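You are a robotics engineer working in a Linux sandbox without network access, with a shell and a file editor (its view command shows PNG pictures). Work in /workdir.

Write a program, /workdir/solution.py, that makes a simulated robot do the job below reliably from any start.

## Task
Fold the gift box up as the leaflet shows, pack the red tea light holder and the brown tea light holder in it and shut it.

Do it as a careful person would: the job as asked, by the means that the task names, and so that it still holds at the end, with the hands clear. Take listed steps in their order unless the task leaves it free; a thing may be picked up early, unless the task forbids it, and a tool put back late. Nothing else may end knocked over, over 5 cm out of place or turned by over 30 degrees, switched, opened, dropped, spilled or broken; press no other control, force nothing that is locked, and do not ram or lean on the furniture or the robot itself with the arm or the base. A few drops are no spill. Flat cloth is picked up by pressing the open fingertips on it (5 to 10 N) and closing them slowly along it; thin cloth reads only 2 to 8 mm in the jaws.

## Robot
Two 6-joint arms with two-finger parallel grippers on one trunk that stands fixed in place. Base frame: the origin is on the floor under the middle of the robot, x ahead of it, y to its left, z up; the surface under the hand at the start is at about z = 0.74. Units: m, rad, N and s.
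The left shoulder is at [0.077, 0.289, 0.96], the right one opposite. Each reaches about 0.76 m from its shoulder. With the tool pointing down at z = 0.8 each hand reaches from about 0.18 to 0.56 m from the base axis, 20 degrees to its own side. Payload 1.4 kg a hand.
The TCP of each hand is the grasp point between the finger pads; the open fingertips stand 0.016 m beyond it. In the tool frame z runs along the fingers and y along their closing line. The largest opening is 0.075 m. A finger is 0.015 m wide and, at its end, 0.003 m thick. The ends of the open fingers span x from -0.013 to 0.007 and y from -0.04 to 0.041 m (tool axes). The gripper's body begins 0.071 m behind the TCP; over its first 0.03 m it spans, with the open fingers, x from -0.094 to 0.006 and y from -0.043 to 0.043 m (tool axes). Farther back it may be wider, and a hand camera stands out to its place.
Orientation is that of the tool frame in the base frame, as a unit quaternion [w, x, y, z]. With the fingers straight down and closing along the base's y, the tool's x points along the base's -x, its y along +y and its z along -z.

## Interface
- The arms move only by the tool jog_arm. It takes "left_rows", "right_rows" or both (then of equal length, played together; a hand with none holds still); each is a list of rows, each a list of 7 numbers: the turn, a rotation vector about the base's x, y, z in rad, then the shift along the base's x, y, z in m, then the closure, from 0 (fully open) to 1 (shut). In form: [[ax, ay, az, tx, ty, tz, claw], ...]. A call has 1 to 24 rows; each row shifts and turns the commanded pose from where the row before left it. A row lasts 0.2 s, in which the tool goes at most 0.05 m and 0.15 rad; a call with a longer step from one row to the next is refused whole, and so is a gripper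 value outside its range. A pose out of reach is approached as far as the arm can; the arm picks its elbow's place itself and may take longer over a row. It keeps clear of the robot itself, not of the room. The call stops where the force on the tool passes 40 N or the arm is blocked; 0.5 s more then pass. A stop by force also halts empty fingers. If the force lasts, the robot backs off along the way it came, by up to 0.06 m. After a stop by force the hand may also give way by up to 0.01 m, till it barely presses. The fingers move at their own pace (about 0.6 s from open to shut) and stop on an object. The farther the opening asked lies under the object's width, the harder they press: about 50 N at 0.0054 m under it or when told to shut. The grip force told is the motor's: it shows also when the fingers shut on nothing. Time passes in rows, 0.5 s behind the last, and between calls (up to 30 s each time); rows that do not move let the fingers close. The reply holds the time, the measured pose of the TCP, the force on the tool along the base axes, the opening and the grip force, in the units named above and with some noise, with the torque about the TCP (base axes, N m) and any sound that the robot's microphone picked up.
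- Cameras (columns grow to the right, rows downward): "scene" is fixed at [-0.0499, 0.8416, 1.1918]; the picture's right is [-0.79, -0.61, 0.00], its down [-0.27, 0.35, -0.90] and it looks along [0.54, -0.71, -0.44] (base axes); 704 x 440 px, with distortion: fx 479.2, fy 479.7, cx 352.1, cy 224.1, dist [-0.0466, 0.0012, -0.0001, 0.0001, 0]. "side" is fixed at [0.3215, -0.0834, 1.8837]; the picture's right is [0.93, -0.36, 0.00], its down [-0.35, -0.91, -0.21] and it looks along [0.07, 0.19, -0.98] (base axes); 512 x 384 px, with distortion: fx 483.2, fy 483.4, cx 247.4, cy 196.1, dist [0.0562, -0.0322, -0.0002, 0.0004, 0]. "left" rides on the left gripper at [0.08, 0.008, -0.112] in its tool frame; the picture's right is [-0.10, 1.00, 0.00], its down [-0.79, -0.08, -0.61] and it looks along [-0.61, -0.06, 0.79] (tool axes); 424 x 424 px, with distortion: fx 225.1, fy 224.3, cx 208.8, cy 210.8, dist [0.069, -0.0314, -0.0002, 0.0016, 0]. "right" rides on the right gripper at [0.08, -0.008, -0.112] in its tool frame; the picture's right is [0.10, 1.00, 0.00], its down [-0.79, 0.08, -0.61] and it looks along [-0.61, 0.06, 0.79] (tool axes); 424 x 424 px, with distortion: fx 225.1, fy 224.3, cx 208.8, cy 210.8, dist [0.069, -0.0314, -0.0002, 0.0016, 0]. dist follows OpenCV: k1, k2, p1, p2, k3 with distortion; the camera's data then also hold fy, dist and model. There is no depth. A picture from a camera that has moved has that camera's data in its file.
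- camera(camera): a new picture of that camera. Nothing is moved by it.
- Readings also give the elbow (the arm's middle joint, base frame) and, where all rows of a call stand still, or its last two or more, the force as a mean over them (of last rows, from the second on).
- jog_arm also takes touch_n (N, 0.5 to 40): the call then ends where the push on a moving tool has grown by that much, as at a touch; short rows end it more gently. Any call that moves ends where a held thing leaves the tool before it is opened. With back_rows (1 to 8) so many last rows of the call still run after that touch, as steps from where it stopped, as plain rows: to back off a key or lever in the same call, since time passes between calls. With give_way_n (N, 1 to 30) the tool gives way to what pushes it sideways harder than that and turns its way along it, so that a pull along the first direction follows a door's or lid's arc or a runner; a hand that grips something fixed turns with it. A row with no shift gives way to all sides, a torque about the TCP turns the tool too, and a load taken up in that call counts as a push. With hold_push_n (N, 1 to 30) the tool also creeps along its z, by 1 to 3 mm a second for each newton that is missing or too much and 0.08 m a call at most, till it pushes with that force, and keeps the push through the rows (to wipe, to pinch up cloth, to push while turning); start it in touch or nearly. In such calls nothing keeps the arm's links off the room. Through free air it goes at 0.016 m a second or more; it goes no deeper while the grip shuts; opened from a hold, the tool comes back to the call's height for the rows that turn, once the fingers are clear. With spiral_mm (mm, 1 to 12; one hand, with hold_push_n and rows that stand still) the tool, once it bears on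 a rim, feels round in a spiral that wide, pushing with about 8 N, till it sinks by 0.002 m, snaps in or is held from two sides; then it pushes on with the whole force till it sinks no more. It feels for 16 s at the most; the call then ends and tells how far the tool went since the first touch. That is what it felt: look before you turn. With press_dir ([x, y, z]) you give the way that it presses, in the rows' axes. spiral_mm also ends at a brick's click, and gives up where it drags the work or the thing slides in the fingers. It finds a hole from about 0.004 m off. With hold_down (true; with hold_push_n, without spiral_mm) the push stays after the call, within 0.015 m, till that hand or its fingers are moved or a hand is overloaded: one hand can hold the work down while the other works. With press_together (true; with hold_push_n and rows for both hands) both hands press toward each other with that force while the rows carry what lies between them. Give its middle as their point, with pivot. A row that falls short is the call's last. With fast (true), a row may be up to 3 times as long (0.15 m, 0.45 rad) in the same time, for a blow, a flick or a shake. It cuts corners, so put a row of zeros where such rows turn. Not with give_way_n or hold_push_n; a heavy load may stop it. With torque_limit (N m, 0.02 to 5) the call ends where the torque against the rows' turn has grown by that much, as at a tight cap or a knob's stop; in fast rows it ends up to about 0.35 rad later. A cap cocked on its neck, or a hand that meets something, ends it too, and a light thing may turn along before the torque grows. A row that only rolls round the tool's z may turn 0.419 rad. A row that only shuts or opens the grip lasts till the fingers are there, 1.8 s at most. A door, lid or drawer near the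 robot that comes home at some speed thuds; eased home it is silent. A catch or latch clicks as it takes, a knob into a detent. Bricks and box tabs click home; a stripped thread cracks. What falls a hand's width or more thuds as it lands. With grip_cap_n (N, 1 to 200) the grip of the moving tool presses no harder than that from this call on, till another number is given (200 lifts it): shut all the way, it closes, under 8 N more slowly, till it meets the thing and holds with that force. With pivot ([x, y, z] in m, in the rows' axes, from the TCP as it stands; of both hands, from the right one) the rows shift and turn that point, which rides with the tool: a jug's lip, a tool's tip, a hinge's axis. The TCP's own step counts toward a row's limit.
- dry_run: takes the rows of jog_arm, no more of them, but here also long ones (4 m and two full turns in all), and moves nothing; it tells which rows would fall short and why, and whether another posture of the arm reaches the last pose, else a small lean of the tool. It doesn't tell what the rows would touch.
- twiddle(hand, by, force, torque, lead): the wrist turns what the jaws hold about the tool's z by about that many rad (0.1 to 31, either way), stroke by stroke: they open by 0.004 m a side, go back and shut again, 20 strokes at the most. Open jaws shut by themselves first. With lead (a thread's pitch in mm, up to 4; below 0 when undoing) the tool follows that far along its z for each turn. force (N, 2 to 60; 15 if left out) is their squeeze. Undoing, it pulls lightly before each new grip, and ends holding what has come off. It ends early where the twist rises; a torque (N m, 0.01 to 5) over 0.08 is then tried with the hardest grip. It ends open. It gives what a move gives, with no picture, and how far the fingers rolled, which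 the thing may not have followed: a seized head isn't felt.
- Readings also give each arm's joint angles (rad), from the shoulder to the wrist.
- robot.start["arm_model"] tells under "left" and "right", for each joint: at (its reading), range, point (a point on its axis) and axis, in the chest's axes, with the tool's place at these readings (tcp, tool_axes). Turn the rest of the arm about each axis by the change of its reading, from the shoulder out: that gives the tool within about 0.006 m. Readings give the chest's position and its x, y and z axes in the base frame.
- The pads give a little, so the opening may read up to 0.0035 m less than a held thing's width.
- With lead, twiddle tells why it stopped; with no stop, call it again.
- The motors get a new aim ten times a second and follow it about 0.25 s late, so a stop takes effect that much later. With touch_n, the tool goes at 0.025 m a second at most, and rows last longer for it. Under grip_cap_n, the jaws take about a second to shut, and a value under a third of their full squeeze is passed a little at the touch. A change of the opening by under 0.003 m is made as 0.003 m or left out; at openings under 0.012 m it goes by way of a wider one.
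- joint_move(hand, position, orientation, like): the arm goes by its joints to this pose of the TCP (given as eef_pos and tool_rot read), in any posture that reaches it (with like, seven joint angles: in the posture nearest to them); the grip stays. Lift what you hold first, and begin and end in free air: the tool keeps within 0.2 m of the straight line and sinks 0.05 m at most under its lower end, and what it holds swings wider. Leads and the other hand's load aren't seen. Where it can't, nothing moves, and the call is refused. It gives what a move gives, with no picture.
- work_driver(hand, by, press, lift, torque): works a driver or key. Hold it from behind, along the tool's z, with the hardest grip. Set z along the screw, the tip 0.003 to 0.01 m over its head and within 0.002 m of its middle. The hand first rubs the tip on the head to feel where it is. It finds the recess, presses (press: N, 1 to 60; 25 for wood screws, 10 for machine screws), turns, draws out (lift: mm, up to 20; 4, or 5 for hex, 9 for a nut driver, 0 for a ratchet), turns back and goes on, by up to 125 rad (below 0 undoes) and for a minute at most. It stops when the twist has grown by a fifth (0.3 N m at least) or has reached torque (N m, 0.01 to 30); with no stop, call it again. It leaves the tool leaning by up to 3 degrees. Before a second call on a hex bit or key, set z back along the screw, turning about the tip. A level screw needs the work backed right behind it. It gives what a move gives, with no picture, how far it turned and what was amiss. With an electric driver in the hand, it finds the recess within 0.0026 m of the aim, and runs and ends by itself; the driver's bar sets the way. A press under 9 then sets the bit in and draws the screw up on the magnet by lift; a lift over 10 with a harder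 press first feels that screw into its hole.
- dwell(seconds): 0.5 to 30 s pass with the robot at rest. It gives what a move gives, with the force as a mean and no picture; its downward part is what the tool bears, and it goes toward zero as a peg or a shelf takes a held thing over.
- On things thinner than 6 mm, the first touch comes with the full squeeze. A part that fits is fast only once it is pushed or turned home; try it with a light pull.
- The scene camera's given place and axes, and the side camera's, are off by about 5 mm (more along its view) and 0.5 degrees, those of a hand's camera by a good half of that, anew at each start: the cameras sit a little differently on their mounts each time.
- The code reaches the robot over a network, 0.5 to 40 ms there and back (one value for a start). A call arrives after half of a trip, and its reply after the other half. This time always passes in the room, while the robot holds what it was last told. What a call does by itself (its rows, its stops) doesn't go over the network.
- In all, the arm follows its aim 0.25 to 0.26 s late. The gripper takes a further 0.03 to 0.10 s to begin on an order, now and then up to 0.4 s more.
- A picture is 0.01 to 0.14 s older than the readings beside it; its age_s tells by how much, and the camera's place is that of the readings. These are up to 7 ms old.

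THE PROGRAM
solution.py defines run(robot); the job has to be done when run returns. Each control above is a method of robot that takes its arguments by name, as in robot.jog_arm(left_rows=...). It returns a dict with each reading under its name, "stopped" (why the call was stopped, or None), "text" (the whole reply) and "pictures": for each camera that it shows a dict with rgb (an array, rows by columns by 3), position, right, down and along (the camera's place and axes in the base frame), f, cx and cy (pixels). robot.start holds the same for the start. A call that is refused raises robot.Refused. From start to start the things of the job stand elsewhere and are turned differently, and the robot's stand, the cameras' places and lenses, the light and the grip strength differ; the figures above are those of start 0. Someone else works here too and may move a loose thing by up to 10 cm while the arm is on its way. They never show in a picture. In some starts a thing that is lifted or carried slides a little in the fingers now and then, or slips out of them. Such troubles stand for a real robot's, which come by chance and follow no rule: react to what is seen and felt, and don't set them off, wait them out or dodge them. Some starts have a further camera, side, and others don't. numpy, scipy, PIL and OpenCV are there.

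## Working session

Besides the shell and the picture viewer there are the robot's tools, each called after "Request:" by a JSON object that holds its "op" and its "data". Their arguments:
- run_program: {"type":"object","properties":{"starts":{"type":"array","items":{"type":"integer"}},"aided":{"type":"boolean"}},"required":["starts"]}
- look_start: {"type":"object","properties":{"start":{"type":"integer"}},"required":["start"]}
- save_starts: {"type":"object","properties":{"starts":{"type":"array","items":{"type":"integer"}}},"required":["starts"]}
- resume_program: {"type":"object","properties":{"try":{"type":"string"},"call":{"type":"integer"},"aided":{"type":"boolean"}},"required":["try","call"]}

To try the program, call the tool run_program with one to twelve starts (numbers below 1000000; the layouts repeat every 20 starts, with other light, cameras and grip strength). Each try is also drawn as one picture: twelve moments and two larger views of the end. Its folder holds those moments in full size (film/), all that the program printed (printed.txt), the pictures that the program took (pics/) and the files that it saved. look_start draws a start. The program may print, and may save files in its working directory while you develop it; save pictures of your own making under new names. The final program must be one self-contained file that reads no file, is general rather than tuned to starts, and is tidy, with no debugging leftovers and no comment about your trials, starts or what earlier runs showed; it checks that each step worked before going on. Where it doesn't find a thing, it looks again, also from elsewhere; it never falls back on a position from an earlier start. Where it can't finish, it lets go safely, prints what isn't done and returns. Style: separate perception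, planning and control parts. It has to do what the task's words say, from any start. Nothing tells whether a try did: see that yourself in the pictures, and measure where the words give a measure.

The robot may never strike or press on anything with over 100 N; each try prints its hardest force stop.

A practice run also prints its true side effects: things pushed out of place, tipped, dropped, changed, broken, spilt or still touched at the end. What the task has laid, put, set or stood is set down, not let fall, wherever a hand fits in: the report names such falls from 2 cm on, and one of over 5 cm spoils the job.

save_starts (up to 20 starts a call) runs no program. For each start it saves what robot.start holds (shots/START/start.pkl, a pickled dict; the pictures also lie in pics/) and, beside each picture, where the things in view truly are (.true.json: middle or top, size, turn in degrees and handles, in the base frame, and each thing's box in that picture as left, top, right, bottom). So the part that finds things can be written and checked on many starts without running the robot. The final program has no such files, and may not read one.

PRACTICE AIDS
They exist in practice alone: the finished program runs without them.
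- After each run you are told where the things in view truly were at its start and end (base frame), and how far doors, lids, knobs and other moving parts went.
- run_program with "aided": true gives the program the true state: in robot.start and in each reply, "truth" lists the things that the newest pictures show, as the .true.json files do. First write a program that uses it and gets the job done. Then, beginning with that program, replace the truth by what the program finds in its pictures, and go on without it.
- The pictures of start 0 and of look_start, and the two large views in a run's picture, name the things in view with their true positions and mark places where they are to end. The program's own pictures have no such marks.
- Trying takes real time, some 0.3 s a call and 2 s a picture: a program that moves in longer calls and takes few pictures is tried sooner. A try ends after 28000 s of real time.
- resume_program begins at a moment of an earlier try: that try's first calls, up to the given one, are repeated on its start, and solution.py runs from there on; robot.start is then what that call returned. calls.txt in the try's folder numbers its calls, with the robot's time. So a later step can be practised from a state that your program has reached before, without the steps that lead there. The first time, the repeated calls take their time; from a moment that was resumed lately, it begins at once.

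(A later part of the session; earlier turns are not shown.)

```bash
cd /workdir && sed -n 420,765p src/50_planning.py
```

```text
    def pressing(self, site, middle, press):
        """The aim with the shut fingertips on top of the double wall."""
        return self.aim(site, (middle, 50.5), 0, 0.0, (0, -press))


def front_options(planner, folds, aims_of, alone=0):
    site = BLANK.crease_frame(planner.tracker.panel_poses(), "front wall")
    options = [Option(fold, aims_of(fold, site), cost + abs(fold.pitch) / 100 + (fold.roll + 42) / 40, alone=alone)
               for fold, cost in folds]
    return planner.rate_card_room(options, moving_with("front wall") + ["near front ear", "far front ear"])


def crease_options(planner, wall, bend):
    """Ways for the first pass, in which the inner finger has to fit between the ears."""
    def aims_of(fold, site):
        first = fold.approach(site, wall, bend)[0]
        return [first.raised(70), first.backed(30), first, fold.lifting(site, 55, 25, 3),
                fold.clamping(site, fold.PINCH, fold.roll, 24), *fold.creasing(site, bend)[5::6]]

    return front_options(planner, [(RollOver(flip, pitch, (25 + pitch) * flip, roll, turn), (40 - turn) / 40)
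                                   for flip, pitch, roll, turn
                                   in product((1, -1), (0, -12, 12, -24), (-42, -36), (40, 34, 28))], aims_of, 2)


def roll_over_options(planner, wall):
    def aims_of(fold, site):
        first = fold.raising(site, wall, back_off=10)
        return [first.backed(45).raised(60), first.backed(45), first, fold.raising(site, 90, 8),
                *fold.folding(site)[2::2], fold.squeezing(site, 8, 9, 12)]

    return front_options(planner, [(RollOver(flip, pitch, along * flip, roll), abs(along - 20) / 400)
                                   for flip, pitch, along, roll
                                   in product((1, -1), (0, -12, 12, -24, 24), (20, 0, 40), (-42, -36))], aims_of)


@dataclass
class Pinch:
    """The jaws take an upright wall from above, to slide the box over the table."""

    name: str
    flip: int
    pitch: float
    along: float

    def aim(self, tracker, opening):
        site = BLANK.crease_frame(tracker.panel_poses(), self.name)
        middle = -3.3 if self.name == "front wall" else 30 / np.tan(np.radians(tracker.angle(self.name)))
        height = 19 if self.name.endswith("wing") else 25
        return tip_aim(site, (middle, self.along, height), attitude(self.flip, 0, self.pitch), opening)


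def pinch_options(planner):
    tracker, options = planner.tracker, []
    for name in ("near side", "far side", "front wall", "near wing", "far wing"):
        if 55 < tracker.angle(name) < 110 and (tracker.angle("back wall") < 5 or not name.endswith("wing")):
            pinches = [Pinch(name, *choice) for choice in product((1, -1), (0, -15, 15, -28, 28), (0, -30, 30))]
            options += planner.rate_card_room(
                [Option(pinch, [pinch.aim(tracker, 34).raised(55), pinch.aim(tracker, 34)],
                        abs(pinch.pitch) / 150 + abs(pinch.along) / 500 + 0.1 * name.endswith("wing"))
                 for pinch in pinches], [name, "wall top", "inner wall"])
    return options


def part_way(box, motion, share):
    """The motions that take the box these shares of the way, turning it about its middle."""
    middle, share = box[:3, 3], np.asarray(share, float)
    yaw = np.arctan2(motion[..., 1, 0], motion[..., 0, 0])
    shift = place(motion, middle) - middle
    return frame(origin=shift * share[..., None]) @ pivot(turn(Z, yaw * share), middle)


def relocation(planner, works, helps, to_beat):
    """A motion of the box that gives a step more room, with the plan for sliding it there; else None.

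    The box has to pass clear of all things, and its weight has to stay well inside the table's edge.
    """
    tracker, box = planner.tracker, planner.tracker.box
    goals = np.array(list(product(range(240, 461, 18), range(-100, 301, 33), range(-45, 46, 15))), float)
    motions = frame(spin(Z, goals[:, 2]), np.c_[goals[:, :2], np.full(len(goals), box[2, 3])]) @ inverse(box)
    edges = place(tracker.panel_poses()[BLANK.edge_panel], BLANK.edge_point)[::5]
    least = np.minimum(planner.room.clearance(edges) - 3, 4)
    for share in (1, 0.75, 0.5, 0.25):
        moved = carry(part_way(box, motions, share), edges)
        motions = motions[(planner.room.clearance(moved) > (least if share < 1 else 4)).all(1)]
    balance = place(tracker.panel_poses()[BLANK.face_panel], BLANK.face_point).mean(0)
    motions = motions[carry(motions, [box[:3, 3], balance])[..., 0].min(1) > planner.room.front + 70]
    pinches = pinch_options(planner)
    if not (len(motions) and pinches and works):
        return None
    slides = np.array([np.minimum(planner.merits(side, pinches, motions), planner.merits(side, pinches))
                       for side in SIDES])
    effort = np.linalg.norm(carry(motions, edges) - edges, axis=-1).max(1) / 2000
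    effort += np.maximum(0.5 - slides.max((0, 2)), 0)
    effort += np.maximum(planner.room.front + 100 - place(motions, balance)[:, 0], 0) / 150
    passing = np.array([planner.room.clearance(carry(part_way(box, motions, share), edges))
                        for share in (0.5, 0.75, 1)])
    effort += np.maximum(np.minimum(planner.room.clearance(edges), 15) - passing, 0).max((0, 2)) / 30
    motions, slides, effort = motions[effort < 1], slides[:, effort < 1], effort[effort < 1]
    hopes = np.array([planner.merits(side, works, motions).max(1) for side in SIDES])
    if helps:
        some = helps[::1 + len(helps) // 60]
        hopes = np.minimum(hopes, [planner.merits(other(side), some, motions).max(1) + 0.1 for side in SIDES])
    hopes, best = hopes.max(0) - effort, None
    for i in np.argsort(-hopes)[:40]:
        if hopes[i] <= to_beat:
            break
        merit = planner.choose(works, helps, motions[i], to_beat=to_beat + effort[i]).merit - effort[i]
        if merit > to_beat + 0.01:
            side, k = np.unravel_index(slides[:, i].argmax(), slides[:, i].shape)
            to_beat, best = merit, (motions[i], Plan(merit, SIDES[side], pinches[k]))
    return best


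def posed(tracker, **angles):
    """The panels' poses with some angles changed."""
    state = tracker.state.copy()
    for name, degrees in angles.items():
        state[3 + BLANK.index[name.replace("_", " ")]] = np.radians(degrees)
    return tracker.panel_poses(state)


@dataclass
class Swing:
    """The jaws lift the lid by its flap until a gap stays under it; one finger then pushes it upright."""

    flip: int
    pitch: float
    along: float
    roll: float

    LIFT = 52.0

    def lifting(self, tracker, elevation, opening):
        give = min(elevation / 2.2, 14)
        site = BLANK.crease_frame(posed(tracker, back_wall=elevation - give, lid=give), "flap")
        flap = tracker.angle("flap") - give / 4
        x, z = polar(16, flap)
        return tip_aim(site, (x, self.along, z), attitude(self.flip, flap - 90, self.pitch), opening)

    def pushing(self, site, start):
        """Aims from behind the lid's edge, under it and up; the site is the back wall's crease."""
        under = max(start - 8, 2.5)
        tips = [polar(240, under), polar(190, under + 1)] + [polar(174, a) for a in np.linspace(start + 10, 104, 8)]
        return [tip_aim(site, (x, self.along, z), attitude(self.flip, self.roll, self.pitch), OPEN, self.flip,
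                        (-push, 0, 0)) for (x, z), push in zip(tips, np.linspace(0, 2, len(tips)))]


def swing_options(planner):
    tracker, options = planner.tracker, []
    site = BLANK.crease_frame(tracker.panel_poses(), "back wall")
    for choice in product((1, -1), (0, -12, 12, -24, 24), (0, -30, 30), (-42, -34)):
        swing = Swing(*choice)
        first = swing.lifting(tracker, 0, 26)
        aims = [first.backed(45), first, swing.lifting(tracker, swing.LIFT, 0), *swing.pushing(site, 14)[::3]]
        options.append(Option(swing, aims, abs(swing.pitch) / 100 + abs(swing.along) / 400 + (swing.roll + 42) / 60))
    return planner.rate_card_room(options, ["flap", "lid"])


LID_HINGE = np.array([0.0, 47.9])
LID_LENGTH = 152.5


@dataclass
class Straddle:
    """One finger swings the lid down while the other comes to back the box from behind.

    Points are in the frame of the back wall's crease; `gape` is the angle by which the lid is open.
    """

    flip: int
    pitch: float
    along: float
    roll: float

    LEVER = 58.0

    def aim(self, site, tip, opening=OPEN, force=(0, 0)):
        return tip_aim(site, (tip[0], self.along, tip[1]), attitude(self.flip, self.roll, self.pitch), opening,
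                       -self.flip, (force[0], 0, force[1]))

    def on_lid(self, site, gape, press=0.0, backing=None):
        tip = LID_HINGE + polar(self.LEVER, 180 - gape) + polar(HALF_CARD + 1, 90 - gape)
        opening = OPEN if backing is None else (HALF_CARD - tip[0]) / np.cos(np.radians(self.roll))
        return self.aim(site, tip, opening, polar(press, 270 - gape) - (backing or 0, 0))

    def behind(self, site, tracker):
        wall = min(tracker.angle("back wall"), 43)
        hinge, slope = polar(LID_HINGE[1], wall), np.tan(np.radians(wall + np.clip(tracker.angle("lid"), 0, 6)))
        return self.aim(site, (min(hinge[0] + (112 - hinge[1]) / max(slope, 0.5) + 16, 160), 112))


def straddle_options(planner):
    site, options = BLANK.crease_frame(planner.tracker.panel_poses(), "back wall"), []
    for flip, pitch, along, roll in product((1, -1), (0, -12, 12, -24, 24), (0, -30, 30), (-32,)):
        straddle = Straddle(flip, pitch, along, roll)
        aims = [straddle.behind(site, planner.tracker), straddle.on_lid(site, 90, 2), straddle.on_lid(site, 25, 3, 4),
                straddle.on_lid(site, 0, 5)]
        options.append(Option(straddle, aims, abs(pitch) / 100 + abs(along) / 400))
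    return options


@dataclass
class Tuck:
    """Shut fingers stop the box from the front, then push the flap in over the front wall.

    Points are in the frame of the back wall's crease.
    """

    flip: int
    pitch: float
    along: float
    roll: float

    def aim(self, site, tip, push=0.0):
        return tip_aim(site, (tip[0], self.along, tip[1]), attitude(self.flip, self.roll, self.pitch), 0.0,
                       force=(push, 0, 0))

    def stop(self, site, push=0.0, back_off=0.0):
        return self.aim(site, (-167.5 - back_off, 36), push)

    def on_flap(self, site, gape, angle, push=0.0, back_off=0.0):
        way = 180 - gape + angle
        tip = LID_HINGE + polar(LID_LENGTH, 180 - gape) + polar(28, way) + polar(4 + back_off, way - 90)
        return self.aim(site, tip, push)

    def on_lid(self, site, height, press=0.0):
        aim = self.aim(site, (22 - LID_LENGTH, LID_HINGE[1] + HALF_CARD + height))
        return replace(aim, force=-press * Z)


def tuck_options(planner):
    site, options = BLANK.crease_frame(planner.tracker.panel_poses(), "back wall"), []
    for flip, pitch, along, roll in product((1, -1), (0, -12, 12, -24, 24), (0, -25, 25), (40,)):
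        tuck = Tuck(flip, pitch, along, roll)
        aims = [tuck.stop(site, 0, 15).raised(60), tuck.stop(site, 3), tuck.on_flap(site, 25, 60, 0, 22),
                tuck.on_flap(site, 18, 112, 5), tuck.on_lid(site, 0, 8)]
        options.append(Option(tuck, aims, abs(pitch) / 100 + abs(along) / 400))
    return options


@dataclass
class Grasp:
    """The jaws lie across a holder whose underside is at `foot`, the fingertips level with that."""

    foot: np.ndarray
    yaw: float
    pitch: float
    slanted: bool

    PADS = np.array([-2.0, 0.0, 8.0])
    PITCHES = (0, -14, 14, -27, 27, -38, 38, -46)
    HOVER = 80.0
    LOOSE = 67.0

    def aim(self, opening, press=0.0):
        rotation = spin(Z, self.yaw) @ attitude(1, 0, self.pitch)
        origin = self.foot + 10 * Z - rotate(rotation, self.PADS)
        return Aim(frame(rotation, origin), opening, -press * Z, self.PADS)

    def above(self, opening, height=HOVER):
        """An aim on the way to the holder, which comes straight down or else slants along the fingers."""
        aim = self.aim(opening)
        return aim.backed(height / np.cos(np.radians(self.pitch))) if self.slanted else aim.raised(height)


def grasp_options(planner, spots, pitch, opening, slants=(False,)):
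    """Ways for the hand to stand at one of some spots, each given with its cost, holding a holder there."""
    options = []
    for (foot, cost), yaw, slanted in product(spots, range(0, 360, 15), slants):
        grasp = Grasp(foot, yaw, pitch, slanted)
        options.append(Option(grasp, [grasp.above(opening), grasp.aim(opening, 3)], cost + abs(pitch) / 150))
    return planner.rate_card_room(options, spare=0.2)


def carry_plan(planner, foot, spots):
    """The best way for one hand to take a holder to one of some spots; the setting down is the plan's help."""
    best = Plan()
    for pitch in Grasp.PITCHES:
        if best.merit >= 1 - abs(pitch) / 150:
            break
        picks, sets = grasp_options(planner, [(foot, 0)], pitch, OPEN, (False, True)), None
        for side in SIDES:
            pick = planner.choose(picks, sides=[side])
            if pick.merit > best.merit:
                sets = grasp_options(planner, spots, pitch, Grasp.LOOSE) if sets is None else sets
                put = planner.choose(sets, sides=[side])
                if min(pick.merit, put.merit) > best.merit:
                    best = Plan(min(pick.merit, put.merit), side, pick.work, put.work)
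    return best


def box_spots(tracker, packed):
    """Places for a holder on the box's floor, clear of the walls and of those already packed."""
    spots = [(place(tracker.box, (way * x, y, HALF_CARD)), abs(x - 38) / 100 + abs(y - 5) / 200)
             for way, x, y in product((-1, 1), (38, 44, 30), (5, 22, -10))]
    return [spot for spot in spots if all(np.linalg.norm(spot[0] - holder.foot) > 68 for holder in packed)]


def distances_from_box(tracker, points, motion=np.eye(4)):
    """How far points of the table lie from the ground that the box covers, now and after a motion."""
    edges = place(tracker.panel_poses()[BLANK.edge_panel], BLANK.edge_point)
    hull = cv2.convexHull(np.float32(np.r_[edges, carry(motion, edges)][:, :2]))
    return -np.array([cv2.pointPolygonTest(hull, tuple(point[:2]), True) for point in points])


def table_spots(planner, motion=np.eye(4)):
    """Free places for a holder on the table, each with its distance from the box, the nearest first."""
    feet = np.array(list(product(np.arange(planner.room.front + 45, 540, 25), range(-420, 200, 25), [TABLE])))
    apart = distances_from_box(planner.tracker, feet, motion)
    free = (apart > 50) & (planner.room.clearance(feet) > 48)
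    return sorted(zip(feet[free], apart[free]), key=lambda spot: spot[1])


def viewing_options(target, distances=(450, 410, 370), leans=(0, 12, 24)):
    """Ways for a hand to stand above a point so that its camera has it in the clear."""
    options, sight = [], rotate(spin(-Y, 14), Z)
    for (rotation, _), distance in product(leaning(leans, 12, 6), distances):
        eye = target - rotate(rotation, sight) * distance
        aim = Aim(frame(rotation, eye - rotate(rotation, CAMERA)), OPEN)
        cost = abs(distances[0] - distance) / 300 + (1 + rotation[0, 0]) / 3 + 1 + rotate(rotation, sight)[2]
        options.append(Option(None, [aim], cost))
    return options


def inspection_plan(planner, names, lenses, hands, tried):
    """The view that tells most about the named panels, near to where the hands are and unlike those tried."""
    tracker, poses, best = planner.tracker, planner.tracker.panel_poses(), Plan()
    chosen = np.isin(BLANK.edge_panel, [BLANK.index[name] for name in names])
    target = (2 * place(poses[BLANK.edge_panel], BLANK.edge_point)[chosen].mean(0) + poses[0, :3, 3]) / 3
    options = [option for option in viewing_options(target, (270, 330), (0, 18, 32))
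               if option.aims[0].pose[2, 3] > TABLE + 105]
    options = planner.rate_card_room(options, spare=2)
    places = np.array([option.aims[0].pose for option in options])
    eyes = place(places, CAMERA)
    alike = sum(np.maximum(1 - np.linalg.norm(eyes - eye, axis=1) / 160, 0) for eye in tried)
    for side in SIDES:
        effort = np.linalg.norm(carry(places - hands[side], [(0, 0, 0), (200, 0, 0)]), axis=-1).sum(1) / 1500
        merits = planner.merits(side, options) + [option.cost * 0.8 for option in options] - effort - 3 * alike
        for k in np.argsort(-merits)[:60:3]:
            if merits[k] - 0.4 > best.merit:
                view = lenses[side]
                view.reading = tracker.joints_for(side, places[k])[1]
                merit = merits[k] - 0.7 * tracker.doubt_after(view, names)
                best = max(best, Plan(merit, side, options[k]), key=lambda plan: plan.merit)
    return best
```

```bash
cd /workdir && sed -n 1,380p src/70_job.py
```

```text
# ======================================================================================
# The job
# ======================================================================================

def rest_angle(reached, held):
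    """Where a crease comes to rest after having been bent to an angle and held there for a while."""
    return reached - (10 + 0.4 * reached) * (0.76 + 0.26 * np.exp(-held / 15))


# Angles, each with its spread, at which panels stand when the box is in a certain state.
FRONT_CREASED = {"front wall": (13, 3), "wall top": (65, 3), "inner wall": (6, 3)}
FRONT_LOCKED = {"front wall": (89, 1.5), "wall top": (88, 1.5), "inner wall": (91, 1.5), "near side": (89, 2),
                "far side": (89, 2), "near front ear": (88, 3), "far front ear": (88, 3)}
FRONT_SPRUNG = {"front wall": (52, 5), "wall top": (54, 3), "inner wall": (55, 8)}
BACK_RAISED = {"back wall": (43, 3), "lid": (6, 3)}
LID_BENT = {"back wall": (0, 1.5), "lid": (33, 4)}
LID_SHUT = {"back wall": (88, 2), "lid": (91, 3), "flap": (89, 2)}
LID_SPRUNG = {"back wall": (55, 7), "lid": (55, 12), "flap": (60, 6)}


class Job:
    """The steps of the job, each repeated until the cameras bear it out."""

    def __init__(self, robot):
        self.body = Body(robot)
        self.tracker, self.planner, self.room = self.body.tracker, self.body.planner, self.body.planner.room
        self.holders = {}
        self.eyes = []
        self.guesses = [{}]
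        self.rolled = False

    # ---- keeping track ---------------------------------------------------------------

    def survey(self):
        """Find the blank, the holders and all else on the table, and learn the arms' reading errors."""
        body, tracker, views = self.body, self.tracker, []
        for side, way in (("right", -1), ("left", 1)):
            for x, y in ((250, 60), (480, 60), (480, 340), (250, 420), (380, 540)):
                with suppress(Halted):
                    views.append(body.view_of((x, way * y, TABLE), [side]))
        for view in views:
            body.place_view(view)
        if not tracker.discover(views):
            raise Unfinished("the blank was not found")
        for view in views:
            body.place_view(view)
        seen = [holder for view in views for holder in find_holders(view, np.array([400, -50, TABLE]), 400)]
        for holder in sorted(seen, key=lambda holder: holder.clarity):
            self.holders[holder.colour] = holder
        self.room.survey(views, tracker.panel_poses(), list(self.holders.values()))
        note("survey", *map(len, body.mount_shifts.values()), self.room.front, *[holder.foot for holder in self.holders.values()])

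    def glance(self, side):
        """Bring the estimate up to date from a hand's camera; tells whether the box was recognised."""
        return self.tracker.observe(self.body.view(side))

    def look(self, side):
        """As glance, but halts unless the box is seen about where it was."""
        before, view = self.tracker.box, self.body.view(side)
        if not self.tracker.observe(view) and overlap(view, self.tracker.panel_poses()) < 0.92:
            raise Halted("the box was not recognised")
        if np.linalg.norm(self.tracker.box[:3, 3] - before[:3, 3]) > 20:
            raise Halted("the box has moved")

    def find_box(self):
        """Search for the box from above, from one place after another, and see which guess at its state holds."""
        tracker = self.tracker
        tracker.loosen(40, 12, [name for name in BLANK.names[1:] if tracker.angle(name) > 5], 3)
        for shift in ((0, 0, 0), (60, -60, 0), (-60, 60, 0), (60, 90, 0), (-60, -90, 0)):
            with suppress(Halted):
                view = self.body.view_of(tracker.box[:3, 3] + shift, distances=(380, 430, 330))
                if tracker.observe_either(view, self.guesses, search=130):
                    self.guesses, self.eyes = [{}], []
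                    return
            tracker.loosen(0, 0, BLANK.names[1:], 4)
        raise Unfinished("the box was lost from sight")

    def inspect(self, *names):
        """Look at some panels from a place that suits them."""
        body = self.body
        plan = inspection_plan(self.planner, names, body.lenses, {side: body.pose(side) for side in SIDES}, self.eyes)
        if plan.side is None:
            raise Halted("no place to look from")
        body.park(other(plan.side))
        body.travel(plan.side, plan.work.aims[0])
        self.eyes.append(place(plan.work.aims[0].pose, CAMERA))
        if not self.glance(plan.side):
            self.find_box()

    def review(self, *names):
        """Look at panels that have just been moved, from other places too if their angles stay in doubt."""
        self.eyes = []
        for _ in range(3):
            self.inspect(*names)
            if self.tracker.doubt(names[0]) < 3:
                break

    def measure(self, name):
        """Look at a panel from further places until the views together leave no doubt about its angle."""
        for _ in range(3):
            if name in self.tracker.unsure:
                self.inspect(name)
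        return self.tracker.angle(name)

    def persist(self, done, attempt, tries):
        """Repeat an attempt until it is done, starting afresh after any hitch."""
        self.planner.missed = {side: [] for side in SIDES}
        for left in range(tries, -1, -1):
            try:
                if done():
                    return
                if left:
                    attempt()
            except Halted as hitch:
                note("HITCH", hitch)
                for side in SIDES:
                    self.body.let_go(side)
                self.find_box()
        raise Unfinished(f"{tries} attempts have failed")

    def check_grip(self, side):
        if not 1.2 < self.body.opening(side) < 14:
            raise Halted("the jaws missed the card")

    # ---- making room -----------------------------------------------------------------

    def site(self, name):
        return BLANK.crease_frame(self.tracker.panel_poses(), name)

    def slide(self, motion, plan):
        """Take the box by a wall and slide it over the table."""
        body, tracker, side, pinch = self.body, self.tracker, plan.side, plan.work.choice
        goal = motion @ tracker.box
        note("slide", side, pinch, goal[:2, 3], np.degrees(np.arctan2(goal[1, 0], goal[0, 0])), plan.merit)
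        body.park(other(side))
        body.travel(side, plan.work.aims[0])
        self.look(side)
        body.settle(side, pinch.aim(tracker, 34).raised(35))
        body.settle(side, pinch.aim(tracker, 34), 8)
        held, motion = pinch.aim(tracker, 0), goal @ inverse(tracker.box)
        free = pinch.aim(tracker, 34).moved(motion)
        body.move(side, [held] * 6, grip=30)
        self.check_grip(side)
        aims = [held.raised(2).moved(part) for part in part_way(tracker.box, motion, np.linspace(0, 1, 9))]
        tracker.expect_box(goal, 6, 4)
        body.move(side, aims, 14)
        body.glide(side, [free, free, free, free.raised(60)], 12)
        self.review("floor")

    def clear_way(self, ways, to_beat):
        """Carry holders aside if a step would then have more room; tells whether one was in the way."""
        planner, cleared = self.planner, False
        self.room.furnish([])
        roomy = planner.choose(*ways()).merit > max(to_beat, 0.5)
        move = (np.eye(4),) if roomy else relocation(planner, *ways(), to_beat)
        for holder in self.loose_holders() if move else ():
            if distances_from_box(self.tracker, [holder.foot], move[0])[0] < 50:
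                self.room.furnish(self.others(holder.colour))
                spots = [(foot, max(110 - apart, 0) / 200 + np.linalg.norm(foot - holder.foot) / 1500)
                         for foot, apart in table_spots(planner, move[0])]
                plan = carry_plan(planner, holder.foot, sorted(spots, key=lambda spot: spot[1])[:40])
                if plan.side:
                    self.carry_holder(holder.colour, plan)
                    self.find_holder(holder.colour)
                    cleared = True
        self.room.furnish(self.loose_holders())
        return cleared

    def arrange(self, ways, ample=0.5):
        """Plan a step, after making more room for it if need be: by sliding the box, or by moving holders."""
        plan = self.planner.choose(*ways())
        for _ in range(4):
            if plan.merit >= ample:
                break
            move = relocation(self.planner, *ways(), max(plan.merit + 0.15, -1))
            best = move[1].merit if move else plan.merit
            if best >= ample or not self.clear_way(ways, max(best + 0.2, -1)):
                if not move:
                    break
                self.slide(*move)
            plan = self.planner.choose(*ways())
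        if plan.side is None:
            raise Unfinished("the arms have no room")
        note("plan", plan.side, plan.merit, plan.work.choice, plan.help and (plan.help.choice or place(inverse(self.tracker.box) @ plan.help.aims[1].pose, Z * TIP_Z)))
        return plan

    def pin(self, side, option):
        """Press the blank onto the table with one hand's shut fingers."""
        body, before = self.body, self.tracker.box
        body.travel(side, option.aims[0])
        self.look(side)
        aim = option.aims[1].moved(self.tracker.box @ inverse(before))
        body.settle(side, aim.raised(10))
        body.move(side, [replace(aim, force=-3 * Z)], 5)
        body.move(side, [aim], 9)

    def take_up(self, plan):
        """Pin the blank down with the helping hand and bring the working one into place."""
        self.pin(other(plan.side), plan.help)
        self.body.travel(plan.side, plan.work.aims[0], make_way=False)
        self.look(plan.side)

    def unpin(self, side):
        self.body.glide(side, [self.body.here(side).raised(25)], 12)

    # ---- folding with one hand -------------------------------------------------------

    def bend(self, name):
        return self.tracker.angle(name) + self.tracker.angle("inner wall") * (name == "wall top")

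    def stroke(self, side, name, stroke, goal, hold):
        """Swing a panel towards an angle with one hand and let it go again; tells how far it went, if it did."""
        body, tracker, site, start = self.body, self.tracker, self.site(name), self.bend(name)
        inset, roll, angle, held = stroke.inset(start), stroke.first_roll(start), start, 0
        steep, press = start > stroke.STEEP, stroke.press
        touch = stroke.aim(site, inset, roll, OPEN, 3)
        try:
            body.glide(side, [stroke.aim(site, inset - 10, roll, OPEN).raised(h) for h in (60, 15)])
            body.settle(side, touch.raised(10))
            body.move(side, [touch], 5)
            body.move(side, [stroke.aim(site, inset, roll, OPEN, press)], 9)
            body.move(side, [stroke.aim(site, inset, roll, stroke.gap(inset, roll, start), press, 2,
                                        0 if steep else 6)], grip=16 if steep else stroke.grip)
            inset = -place(inverse(site) @ body.pose(side), fingertip(-stroke.flip, body.opening(side)))[0]
            note("grip", inset, body.opening(side))
            aims = []
            for roll, angle in stroke.course(inset, start, goal):
                aims.append(stroke.aim(site, inset, roll, stroke.gap(inset, roll, angle), press,
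                                       *((3, 1) if steep else (4, 6))))
            body.move(side, aims, 12, slips=2)
            note("top", angle, aims[-1].opening)
            held = hold if angle > goal - 1 or name == "wall top" else 12
            body.wait(held)
            body.move(side, [stroke.aim(site, inset, roll * 0.7, min(body.opening(side) + 25, OPEN), 12),
                             stroke.aim(site, inset, 0, OPEN, 8)], 12)
            body.glide(side, [stroke.aim(site, inset, 0, OPEN).raised(45)], 15)
            halted = False
        except Halted:
            body.let_go(side)
            halted = True
        tracker.expect_angle(name, max(rest_angle(angle, held), start) - start + tracker.angle(name), 10)
        ears_shoved = angle > 110 and "side" in name
        tracker.loosen(4 + 8 * halted, 1.5 + 2 * halted, moving_with(name)[1:], 14 if ears_shoved else 1.5)
        self.review(name)
        return None if halted else angle

    def fold_up(self, name, low, goal, hold=25, step=7):
        """Crease a panel, by bending it towards a goal, until it rests at `low` degrees or more."""
        body, plan, setbacks, press = self.body, Plan(), [], 20

        def attempt():
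            nonlocal goal, low, plan, press
            if plan.merit < 0.5 or not self.planner.still_fits(plan, name):
                plan = self.arrange(lambda: (stroke_options(self.planner, name, setbacks, press), None))
            body.park(other(plan.side))
            body.travel(plan.side, plan.work.choice.key_aims(self.site(name))[0])
            self.look(plan.side)
            start = self.bend(name)
            bending = (goal, hold) if start > 48 or goal < 60 else (min(goal, 125), 3)
            reached = self.stroke(plan.side, name, plan.work.choice, *bending)
            if reached and reached > goal - 1:
                goal += np.clip((low + 2 - self.bend(name)) / 0.7, 0, step)
                low -= 0.7 * (start > low - 6)
            elif self.bend(name) < start + (0.5 if reached else 5):
                setbacks.append(plan.work.choice)
                plan, press = Plan(), 20 if reached else max(press - 2, 16)

        def done():
            if self.bend(name) >= low - 4:
                self.measure(name)
            return self.bend(name) >= low

        self.persist(done, attempt, 28)

    def press_top(self):
        """Press the wall top flat for a while, so that it comes to rest lower."""
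        body, spots = self.body, [(x, -140, abs(x) / 500) for x in (-40, 0, 40)]
        plan = self.arrange(lambda: (pin_options(self.planner, spots, 23, touched=moving_with("wall top")), None))
        body.park(other(plan.side))
        self.pin(plan.side, plan.work)
        note("flat")
        body.wait(25)
        self.unpin(plan.side)
        self.tracker.loosen(1, 0.5, ["wall top"], 8)
        self.review("wall top")

    def open_gap(self):
        """Bend the wall top enough for a finger to get under the inner wall, yet so that the ears pass over it."""
        self.fold_up("wall top", 9.5, 41, 20, 2)
        with suppress(Unfinished):
            self.persist(lambda: self.bend("wall top") < 18, self.press_top, 1)

    # ---- folding with both hands -----------------------------------------------------

    def twist(self, side, twist, hold):
        body, tracker = self.body, self.tracker
        site, start = twist.site(tracker, twist.name), tracker.angle(twist.name)
        rest = rest_angle(twist.limit, hold)
        body.settle(side, twist.aim(site, start, 34).raised(25))
        body.settle(side, twist.aim(site, start, 34), 8)
        body.move(side, [twist.aim(site, start, 0)] * 7, grip=15)
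        note("grip")
        self.check_grip(side)
        turning = [twist.aim(site, angle, 0) for angle in np.linspace(start, twist.limit, 16)]
        tracker.expect_angle(twist.name, start + 10, 25)
        body.move(side, turning[:6], 12)
        note("begun")
        self.check_grip(side)
        tracker.expect_angle(twist.name, (start + rest) / 2, 25)
        body.move(side, turning[6:], 12)
        note("turned", twist.limit)
        body.wait(hold)
        body.move(side, [twist.aim(site, angle, 0) for angle in np.linspace(twist.limit, rest, 6)[1:]], 12)
        tracker.expect_angle(twist.name, rest, 8)
        tracker.loosen(1, 0.5, [BLANK.panels[twist.name].parent], 2)
        free = twist.aim(site, rest, 26)
        body.glide(side, [free, free, free, free.raised(50)], 12)

    def fold_ear(self, name):
        """Crease an ear until it rests almost square; a back ear that stood out would block the back wall."""
        tracker, goal = self.tracker, 140.0
        low, hold = (80, 25) if "back" in name else (78, 15)
        wanted = rest_angle(goal, hold)
        spots = [(x, y, abs(y) / 1200) for x in (-50, 0, 50) for y in (-105, -45, 45, 105, 180)]

        def attempt():
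            nonlocal goal
            plan = self.arrange(lambda: (twist_options(self.planner, name, goal), pin_options(self.planner, spots, 9)))
            twist = plan.work.choice
            self.take_up(plan)
            self.twist(plan.side, twist, hold * (twist.limit == goal))
            self.unpin(other(plan.side))
            self.review(name)
            if twist.limit == goal:
                goal += np.clip((wanted - tracker.angle(name)) / 0.7, 0, 12)

        def done():
            return self.measure(name) >= low

        self.persist(done, attempt, 6)

    def crease_top(self, side, fold):
        """Lift the front wall by the inner wall, clamp that together with the wall top and turn both over."""
        body, tracker, site = self.body, self.tracker, self.site("front wall")
        wall, bend = tracker.angle("front wall"), self.bend("wall top")
        clear, touching = fold.approach(site, wall, bend)
        body.settle(side, clear.backed(30))
        body.settle(side, clear, 8)
        note("start")
        for _ in range(2):
            body.servo({side: touching}, 4, 5)
        note("under")
        tracker.expect_angle("front wall", 22, 8)
        tracker.loosen(3, 1, ["wall top", "inner wall"], 6)
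        for angle in np.linspace(wall, 55 if wall < 10 else fold.PINCH, 6)[1:]:
            body.servo({side: fold.lifting(site, angle, bend + 10)}, 11, 5)
        note("lifted")
        body.wait(8)
        roll = fold.clamping_roll(bend)
        for depth in (-36, -22, -8, 2, 2, 2):
            body.servo({side: fold.clamping(site, fold.PINCH, roll, 24, depth)}, 6)
            note("in", depth)
        body.move(side, [fold.clamping(site, fold.PINCH, roll, 0)] * 7, grip=50)
        note("clamped")
        self.check_grip(side)
        self.unpin(other(side))
        body.park(other(side))
        self.guesses = [FRONT_CREASED, {}]
        tracker.loosen(6, 2, ["wall top"], 20)
        body.move(side, fold.creasing(site, bend), 12, slips=2)
        note("turned")
        body.wait(30)
        free = fold.clamping(site, 20, 0, 30, -2)
        body.move(side, [fold.clamping(site, 20, 0, 0, -2)], 12)
        note("back")
        body.glide(side, [free, free, free, free.backed(70)], 12)

    def roll_over(self, side, fold):
```

```bash
cd /workdir && sed -n 380,711p src/70_job.py
```

```text
    def roll_over(self, side, fold):
        """Hold the front wall up and fold the inner wall down behind the ears until its tabs click home."""
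        body, tracker = self.body, self.tracker
        site, start = self.site("front wall"), tracker.angle("front wall")
        first = fold.raising(site, start, back_off=10)
        body.settle(side, first.backed(45))
        body.settle(side, first, 8)
        note("start")
        tracker.expect_angle("front wall", 45, 15)
        tracker.loosen(3, 1, ["wall top", "inner wall"], 8)
        for angle in [*np.linspace(start, 93, 7)[1:], 93]:
            body.servo({side: fold.raising(site, angle)}, 10, 4)
            note("raised", angle)
        for aim in fold.folding(site):
            body.servo({side: aim}, 11, 4, grip=12)
            note("fold")
        if place(inverse(site) @ body.pose(side), fingertip(fold.flip, body.opening(side)))[2] > 35:
            raise Halted("the jaws have not come down over the front wall")
        for roll in (6, 6, 8, 8, 8):
            body.move(side, [fold.squeezing(site, 0, 0, 2)] * 8, grip=60, slips=3)
            middle = place(inverse(site) @ body.pose(side), fingertip(0, 0.0))[0]
            note("squeezed")
            body.move(side, [fold.squeezing(site, part * roll, 0, 12) for part in (0, 0.5, 0.5, 1, 1, 1)], slips=3)
            note("rocked")
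            body.move(side, [fold.squeezing(site, roll, 16, 2 + roll)] * 4, slips=3)
            note("eased", body.clicks)
            if body.clicks >= 2:
                break
        free = fold.aim(site, (11, 8), 0, 30)
        body.glide(side, [free, free, free.raised(70)], 12)
        if tracker.observe_either(body.view(side), self.guesses, search=0) and self.front_stands():
            top = fold.pressing(site, middle, 0)
            body.settle(side, top.raised(10))
            with suppress(Halted):
                body.move(side, [fold.pressing(site, middle, press) for press in (3, 10, 16, 22, 26, 26, 26, 26, 0)], 6)
            note("pressed", body.clicks)
            body.glide(side, [top.raised(30)], 12)

    def make_front(self):
        """Do the next pass on the front wall while the other hand pins the floor."""
        tracker, planner = self.tracker, self.planner
        wall, bend = tracker.angle("front wall"), self.bend("wall top")
        ready = self.rolled or bend >= RollOver.READY
        spots = [(x, y, y / 400) for x in (-35, 0, 35) for y in (20, 40, 58)]
        plan = self.arrange(lambda: (roll_over_options(planner, wall) if ready else crease_options(planner, wall, bend),
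                                     pin_options(planner, spots, 20)))
        self.take_up(plan)
        tracker.loosen(0, 0, ["near front ear", "far front ear", "near side", "far side"], 3)
        if ready:
            self.rolled, self.guesses = True, [FRONT_LOCKED, FRONT_SPRUNG]
            self.roll_over(plan.side, plan.work.choice)
            self.unpin(other(plan.side))
        else:
            self.crease_top(plan.side, plan.work.choice)
        self.find_box()

    def front_stands(self):
        return self.bend("wall top") > 165 and self.tracker.angle("front wall") > 80

    def front_locked(self):
        return self.body.clicks and self.front_stands()

    def elevation(self):
        return self.tracker.angle("back wall") + self.tracker.angle("lid")

    def back_raised(self):
        return self.tracker.angle("back wall") > 25 and self.elevation() > 38

    def lift_lid(self, side, swing):
        body, tracker, start, rest = self.body, self.tracker, self.elevation(), 14
        body.settle(side, swing.lifting(tracker, start, 26).backed(32))
        body.settle(side, swing.lifting(tracker, start, 26), 8)
        body.move(side, [swing.lifting(tracker, start, 0)] * 6, grip=30)
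        self.check_grip(side)
        up, down = ([swing.lifting(tracker, a, 0) for a in np.linspace(*ends)]
                    for ends in ((start, swing.LIFT, 8), (swing.LIFT, rest, 5)))
        free = swing.lifting(tracker, rest, 45)
        tracker.expect_angle("back wall", rest, 5)
        tracker.expect_angle("lid", 0, 3)
        body.move(side, up, 12)
        body.wait(4)
        note("lifted")
        body.move(side, down, 12)
        body.glide(side, [free, free, free, Aim(free.backed(50).pose, OPEN)], 12)
        self.look(side)

    def push_lid_up(self, side, swing):
        body, tracker = self.body, self.tracker
        aims = swing.pushing(self.site("back wall"), self.elevation())
        body.glide(side, [aims[0].raised(75)])
        body.settle(side, aims[0], 12)
        self.guesses = [BACK_RAISED, LID_BENT, {}]
        tracker.loosen(2, 1, ["back wall"], 15)
        body.move(side, aims[1:], 10)
        note("pushed")
        body.wait(12)
        back = rotate(tracker.box[:3, :3], Y)
        body.glide(side, [aims[-1].moved(frame(origin=back * 175 - Z * 15)),
                          aims[-1].moved(frame(origin=back * 200 + Z * 50))], 14)

    def raise_back(self):
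        tracker, planner = self.tracker, self.planner
        for name in ("near back ear", "far back ear"):
            self.fold_ear(name)
        spots = [(x, y, abs(y + 20) / 300) for x in (-35, 0, 35) for y in (-35, -22, -10)]
        plan = self.arrange(lambda: (swing_options(planner), planner.rate_card_room(
            pin_options(planner, spots, 20, (0, 11, 22, 34)), poses=posed(tracker, back_wall=90, lid=14))), 0.3)
        self.take_up(plan)
        if self.elevation() < 9:
            self.lift_lid(plan.side, plan.work.choice)
        if self.elevation() >= 9:
            self.push_lid_up(plan.side, plan.work.choice)
        self.unpin(other(plan.side))
        self.find_box()

    # ---- packing ---------------------------------------------------------------------

    def in_box(self, holder):
        x, y, _ = place(inverse(self.tracker.box), holder.foot)
        return abs(x) < 60 and abs(y) < 55

    def spot_holder(self, colour, view, reach):
        """Bring a holder's place up to date from a view; tells whether it is seen there."""
        near = self.holders[colour].foot if colour in self.holders else np.array([400, -100, TABLE])
        seen = [holder for holder in find_holders(view, near, reach) if holder.colour == colour]
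        if seen:
            self.holders[colour] = min(seen, key=lambda holder: np.linalg.norm(holder.foot - near))
        return bool(seen)

    def find_holder(self, colour):
        """Look for a holder where it last was, then all over the table."""
        last = [self.holders[colour].foot] if colour in self.holders else []
        for target in last + [self.tracker.box[:3, 3]] + list(product((270, 500), (-150, -350, 100, 350), [TABLE])):
            with suppress(Halted):
                if self.spot_holder(colour, self.body.view_of(target, distances=(330, 380, 430)), 400):
                    return
        raise Unfinished(f"the {colour} tea light holder was not found")

    def others(self, colour):
        return [holder for holder in self.holders.values() if holder.colour != colour]

    def loose_holders(self):
        return [holder for holder in self.holders.values() if not self.in_box(holder)]

    def carry_holder(self, colour, plan):
        """Pick a holder up and set it down as planned."""
        body, side, pick, put = self.body, plan.side, plan.work.choice, plan.help.choice
        note("carry", side, plan.merit, pick, put)
        body.park(other(side))
        box = self.tracker.box
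        if self.in_box(Holder(colour, put.foot, 0)):
            body.travel(side, put.above(OPEN))
            self.look(side)
            put.foot = place(self.tracker.box @ inverse(box), put.foot)
        body.travel(side, pick.above(OPEN))
        for height, leeway in ((pick.HOVER, 30), (35, 10)):
            body.settle(side, pick.above(OPEN, height))
            if not self.spot_holder(colour, body.view(side), 110) and height == pick.HOVER:
                return
            note("holder", self.holders[colour].foot - pick.foot)
            if np.linalg.norm(self.holders[colour].foot - pick.foot) > leeway:
                return body.glide(side, [pick.above(OPEN)])
            pick.foot = self.holders[colour].foot
        body.settle(side, pick.above(OPEN, 25))
        body.move(side, [pick.aim(OPEN, 3)], 6)
        note("down")
        body.move(side, [pick.aim(40, 1)] * 6, grip=30)
        note("gripped")
        if not 2 * HOLDER_RADIUS - 6 < body.opening(side) < 2 * HOLDER_RADIUS + 3:
            return body.let_go(side)
        body.glide(side, [pick.above(40)], 15)
        body.travel(side, put.above(40), make_way=False)
        body.settle(side, put.above(40, 60))
        body.settle(side, put.above(40, 12), 12)
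        body.move(side, [put.aim(40, 4)], 5)
        note("set")
        self.holders[colour].foot = put.foot
        body.glide(side, [put.aim(put.LOOSE, 2)] * 3 + [put.above(put.LOOSE)], 12)

    def packing_plan(self, colour):
        """How to take a holder into the box, or else to a place from which that is easier."""
        planner, foot = self.planner, self.holders[colour].foot
        inside = box_spots(self.tracker, self.others(colour))
        plan = carry_plan(planner, foot, inside)
        if plan.merit >= 0.3:
            return plan
        onward = [(spot, 1 - carry_plan(planner, spot, inside[::3]).merit) for spot, _ in table_spots(planner)[:40:4]]
        relay = carry_plan(planner, foot, [spot for spot in onward if spot[1] < 1])
        return relay if relay.merit > plan.merit + 0.1 else plan

    def pack(self, colour):
        def attempt():
            for slack, enough in ((0, -0.3), (5, -0.3), (10, -np.inf)):
                self.room.furnish(self.others(colour), slack)
                plan = self.packing_plan(colour)
                if plan.merit > enough:
                    return self.carry_holder(colour, plan)
            raise Unfinished(f"the {colour} tea light holder is out of reach")

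        def done():
            self.find_holder(colour)
            self.room.furnish(self.loose_holders())
            return self.in_box(self.holders[colour])

        self.persist(done, attempt, 7)

    # ---- shutting --------------------------------------------------------------------

    def gape(self):
        return 180 - self.elevation()

    def lower_lid(self, plan):
        """Swing the lid down until its flap stands just above the front wall."""
        body, tracker = self.body, self.tracker
        rear, front, straddle, tuck = plan.side, other(plan.side), plan.work.choice, plan.help.choice
        body.park(rear)
        body.travel(front, plan.help.aims[0])
        self.look(front)
        site = self.site("back wall")
        body.settle(front, tuck.stop(site, 0, 10), 10)
        body.move(front, [tuck.stop(site)])
        body.travel(rear, straddle.behind(site, tracker), make_way=False)
        self.look(rear)
        site = self.site("back wall")
        tracker.expect_angle("back wall", 60, 10)
        tracker.expect_angle("lid", 50, 15)
        for gape in (110, 90, 75, 60, 45, 35, 28):
            body.move_together({front: [tuck.stop(site, 2)], rear: [straddle.on_lid(site, gape, 3)]}, 10)
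            both("gape", gape)
            if body.lag(rear) > 35:
                raise Halted("the lid does not come down")
        body.wait(8)
        backing = straddle.on_lid(site, 21, 2, 0.0)
        body.move(rear, [replace(backing, opening=backing.opening - 6)] * 3)
        both("backed")
        body.glide(front, [body.here(front).backed(25), tuck.on_flap(site, 25, 60, 0, 22)], 12)
        tracker.expect_angle("back wall", 88, 2)
        tracker.expect_angle("lid", 70, 5)
        tracker.loosen(4, 1.5, ["flap"], 2)
        self.glance(front)
        for _ in range(3):
            if 19 < self.gape() < 24:
                break
            lift = np.clip(21.5 - self.gape(), -10, 10)
            body.move(rear, [body.holding[rear].moved(frame(origin=Z * lift))] * 2)
            both("trimmed", lift)
            tracker.expect_angle("lid", tracker.angle("lid") - lift, 3)
            tracker.loosen(1, 0.3, ["back wall"], 1)
            self.glance(front)

    def tuck_flap(self, plan):
        """Push the flap in over the front wall and lower the lid after it."""
        body, tracker, rear, front, tuck = self.body, self.tracker, plan.side, other(plan.side), plan.help.choice
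        site, gape = self.site("back wall"), self.gape()
        hold = replace(body.here(rear), point=plan.work.aims[-1].point)
        body.settle(front, tuck.on_flap(site, gape, 60, 0, 6), 8)
        for angle in (70, 85, 100, 112, 112):
            body.servo({rear: hold, front: tuck.on_flap(site, gape - 1, angle)}, 6)
            both("push", gape, angle)
        for share in (0.3, 0.6, 0.9, 1, 1):
            body.servo({rear: hold.raised(-share * (gape - 7)),
                        front: tuck.on_flap(site, gape - 1 - share * (gape - 17), 112 - 5 * share)}, 11)
            both("down", share)
        body.glide(front, [body.here(front).backed(12), tuck.on_flap(site, 25, 60, 0, 22)], 8)
        tracker.expect_angle("lid", 82, 4)
        tracker.expect_angle("flap", 90, 3)
        tracker.loosen(4, 1.5, ["back wall"], 2)
        self.glance(front)

    def press_lid(self, plan):
        body, rear, front, tuck = self.body, plan.side, other(plan.side), plan.help.choice
        site = self.site("back wall")
        body.glide(front, [tuck.on_lid(site, 55), tuck.on_lid(site, 30)], 12)
        for height in (15, 5, 1, 1):
            body.servo({front: tuck.on_lid(site, height)}, 10)
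            both("press", height)
        free = Aim(body.pose(rear), OPEN)
        body.glide(rear, [free, free, free.raised(70)])
        body.wait(15)
        both("held")
        body.glide(front, [body.here(front).raised(50)], 12)
        self.tracker.expect_angles(LID_SHUT)

    def shut(self):
        plan = self.arrange(lambda: (straddle_options(self.planner), tuck_options(self.planner)))
        self.guesses = [{}, BACK_RAISED, LID_SPRUNG]
        self.lower_lid(plan)
        self.tuck_flap(plan)
        self.press_lid(plan)
        self.find_box()
        self.tracker.loosen(0, 0, ["lid"], 5)
        self.measure("lid")

    def steps(self):
        """The whole job: for each step what it achieves, and the action."""
        planner, persist = self.planner, self.persist
        yield "find the blank", self.survey
        for name in sorted(("near side", "far side"), key=lambda n: -planner.choose(stroke_options(planner, n)).merit):
            yield f"fold the {name} up", partial(self.fold_up, name, 84, 148, 60)
        yield "lift the inner wall's edge off the table", self.open_gap
        for name in ("near front ear", "far front ear", "near back ear", "far back ear"):
            yield f"fold the {name} in", partial(self.fold_ear, name)
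        yield "fold the front wall up and lock it", partial(persist, self.front_locked, self.make_front, 7)
        for name in ("far wing", "near wing"):
            yield f"fold the {name} in", partial(self.fold_up, name, 91, 157)
        yield "fold the flap in", partial(self.fold_up, "flap", 58, 114, 5)
        yield "raise the back wall", partial(persist, self.back_raised, self.raise_back, 4)
        for colour in ("red", "brown"):
            yield f"pack the {colour} tea light holder", partial(self.pack, colour)
        yield "shut the lid", partial(persist, lambda: self.gape() < 6, self.shut, 5)

    def withdraw(self):
        """Take both hands clear of everything."""
        for side in SIDES:
            self.body.let_go(side)
            with suppress(Halted):
                self.body.park(side)


def run(robot):
    job = Job(robot)
    steps = job.steps()
    for what, action in steps:
        try:
            action()
        except Exception as reason:     # whatever has gone wrong, the hands still have to let go
            print(f"Could not {what}: {reason}.")
            print("Also not done:", ", ".join(what for what, _ in steps) or "nothing")
            break
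    else:
        print("The box is folded, packed and shut.")
    job.withdraw()
```

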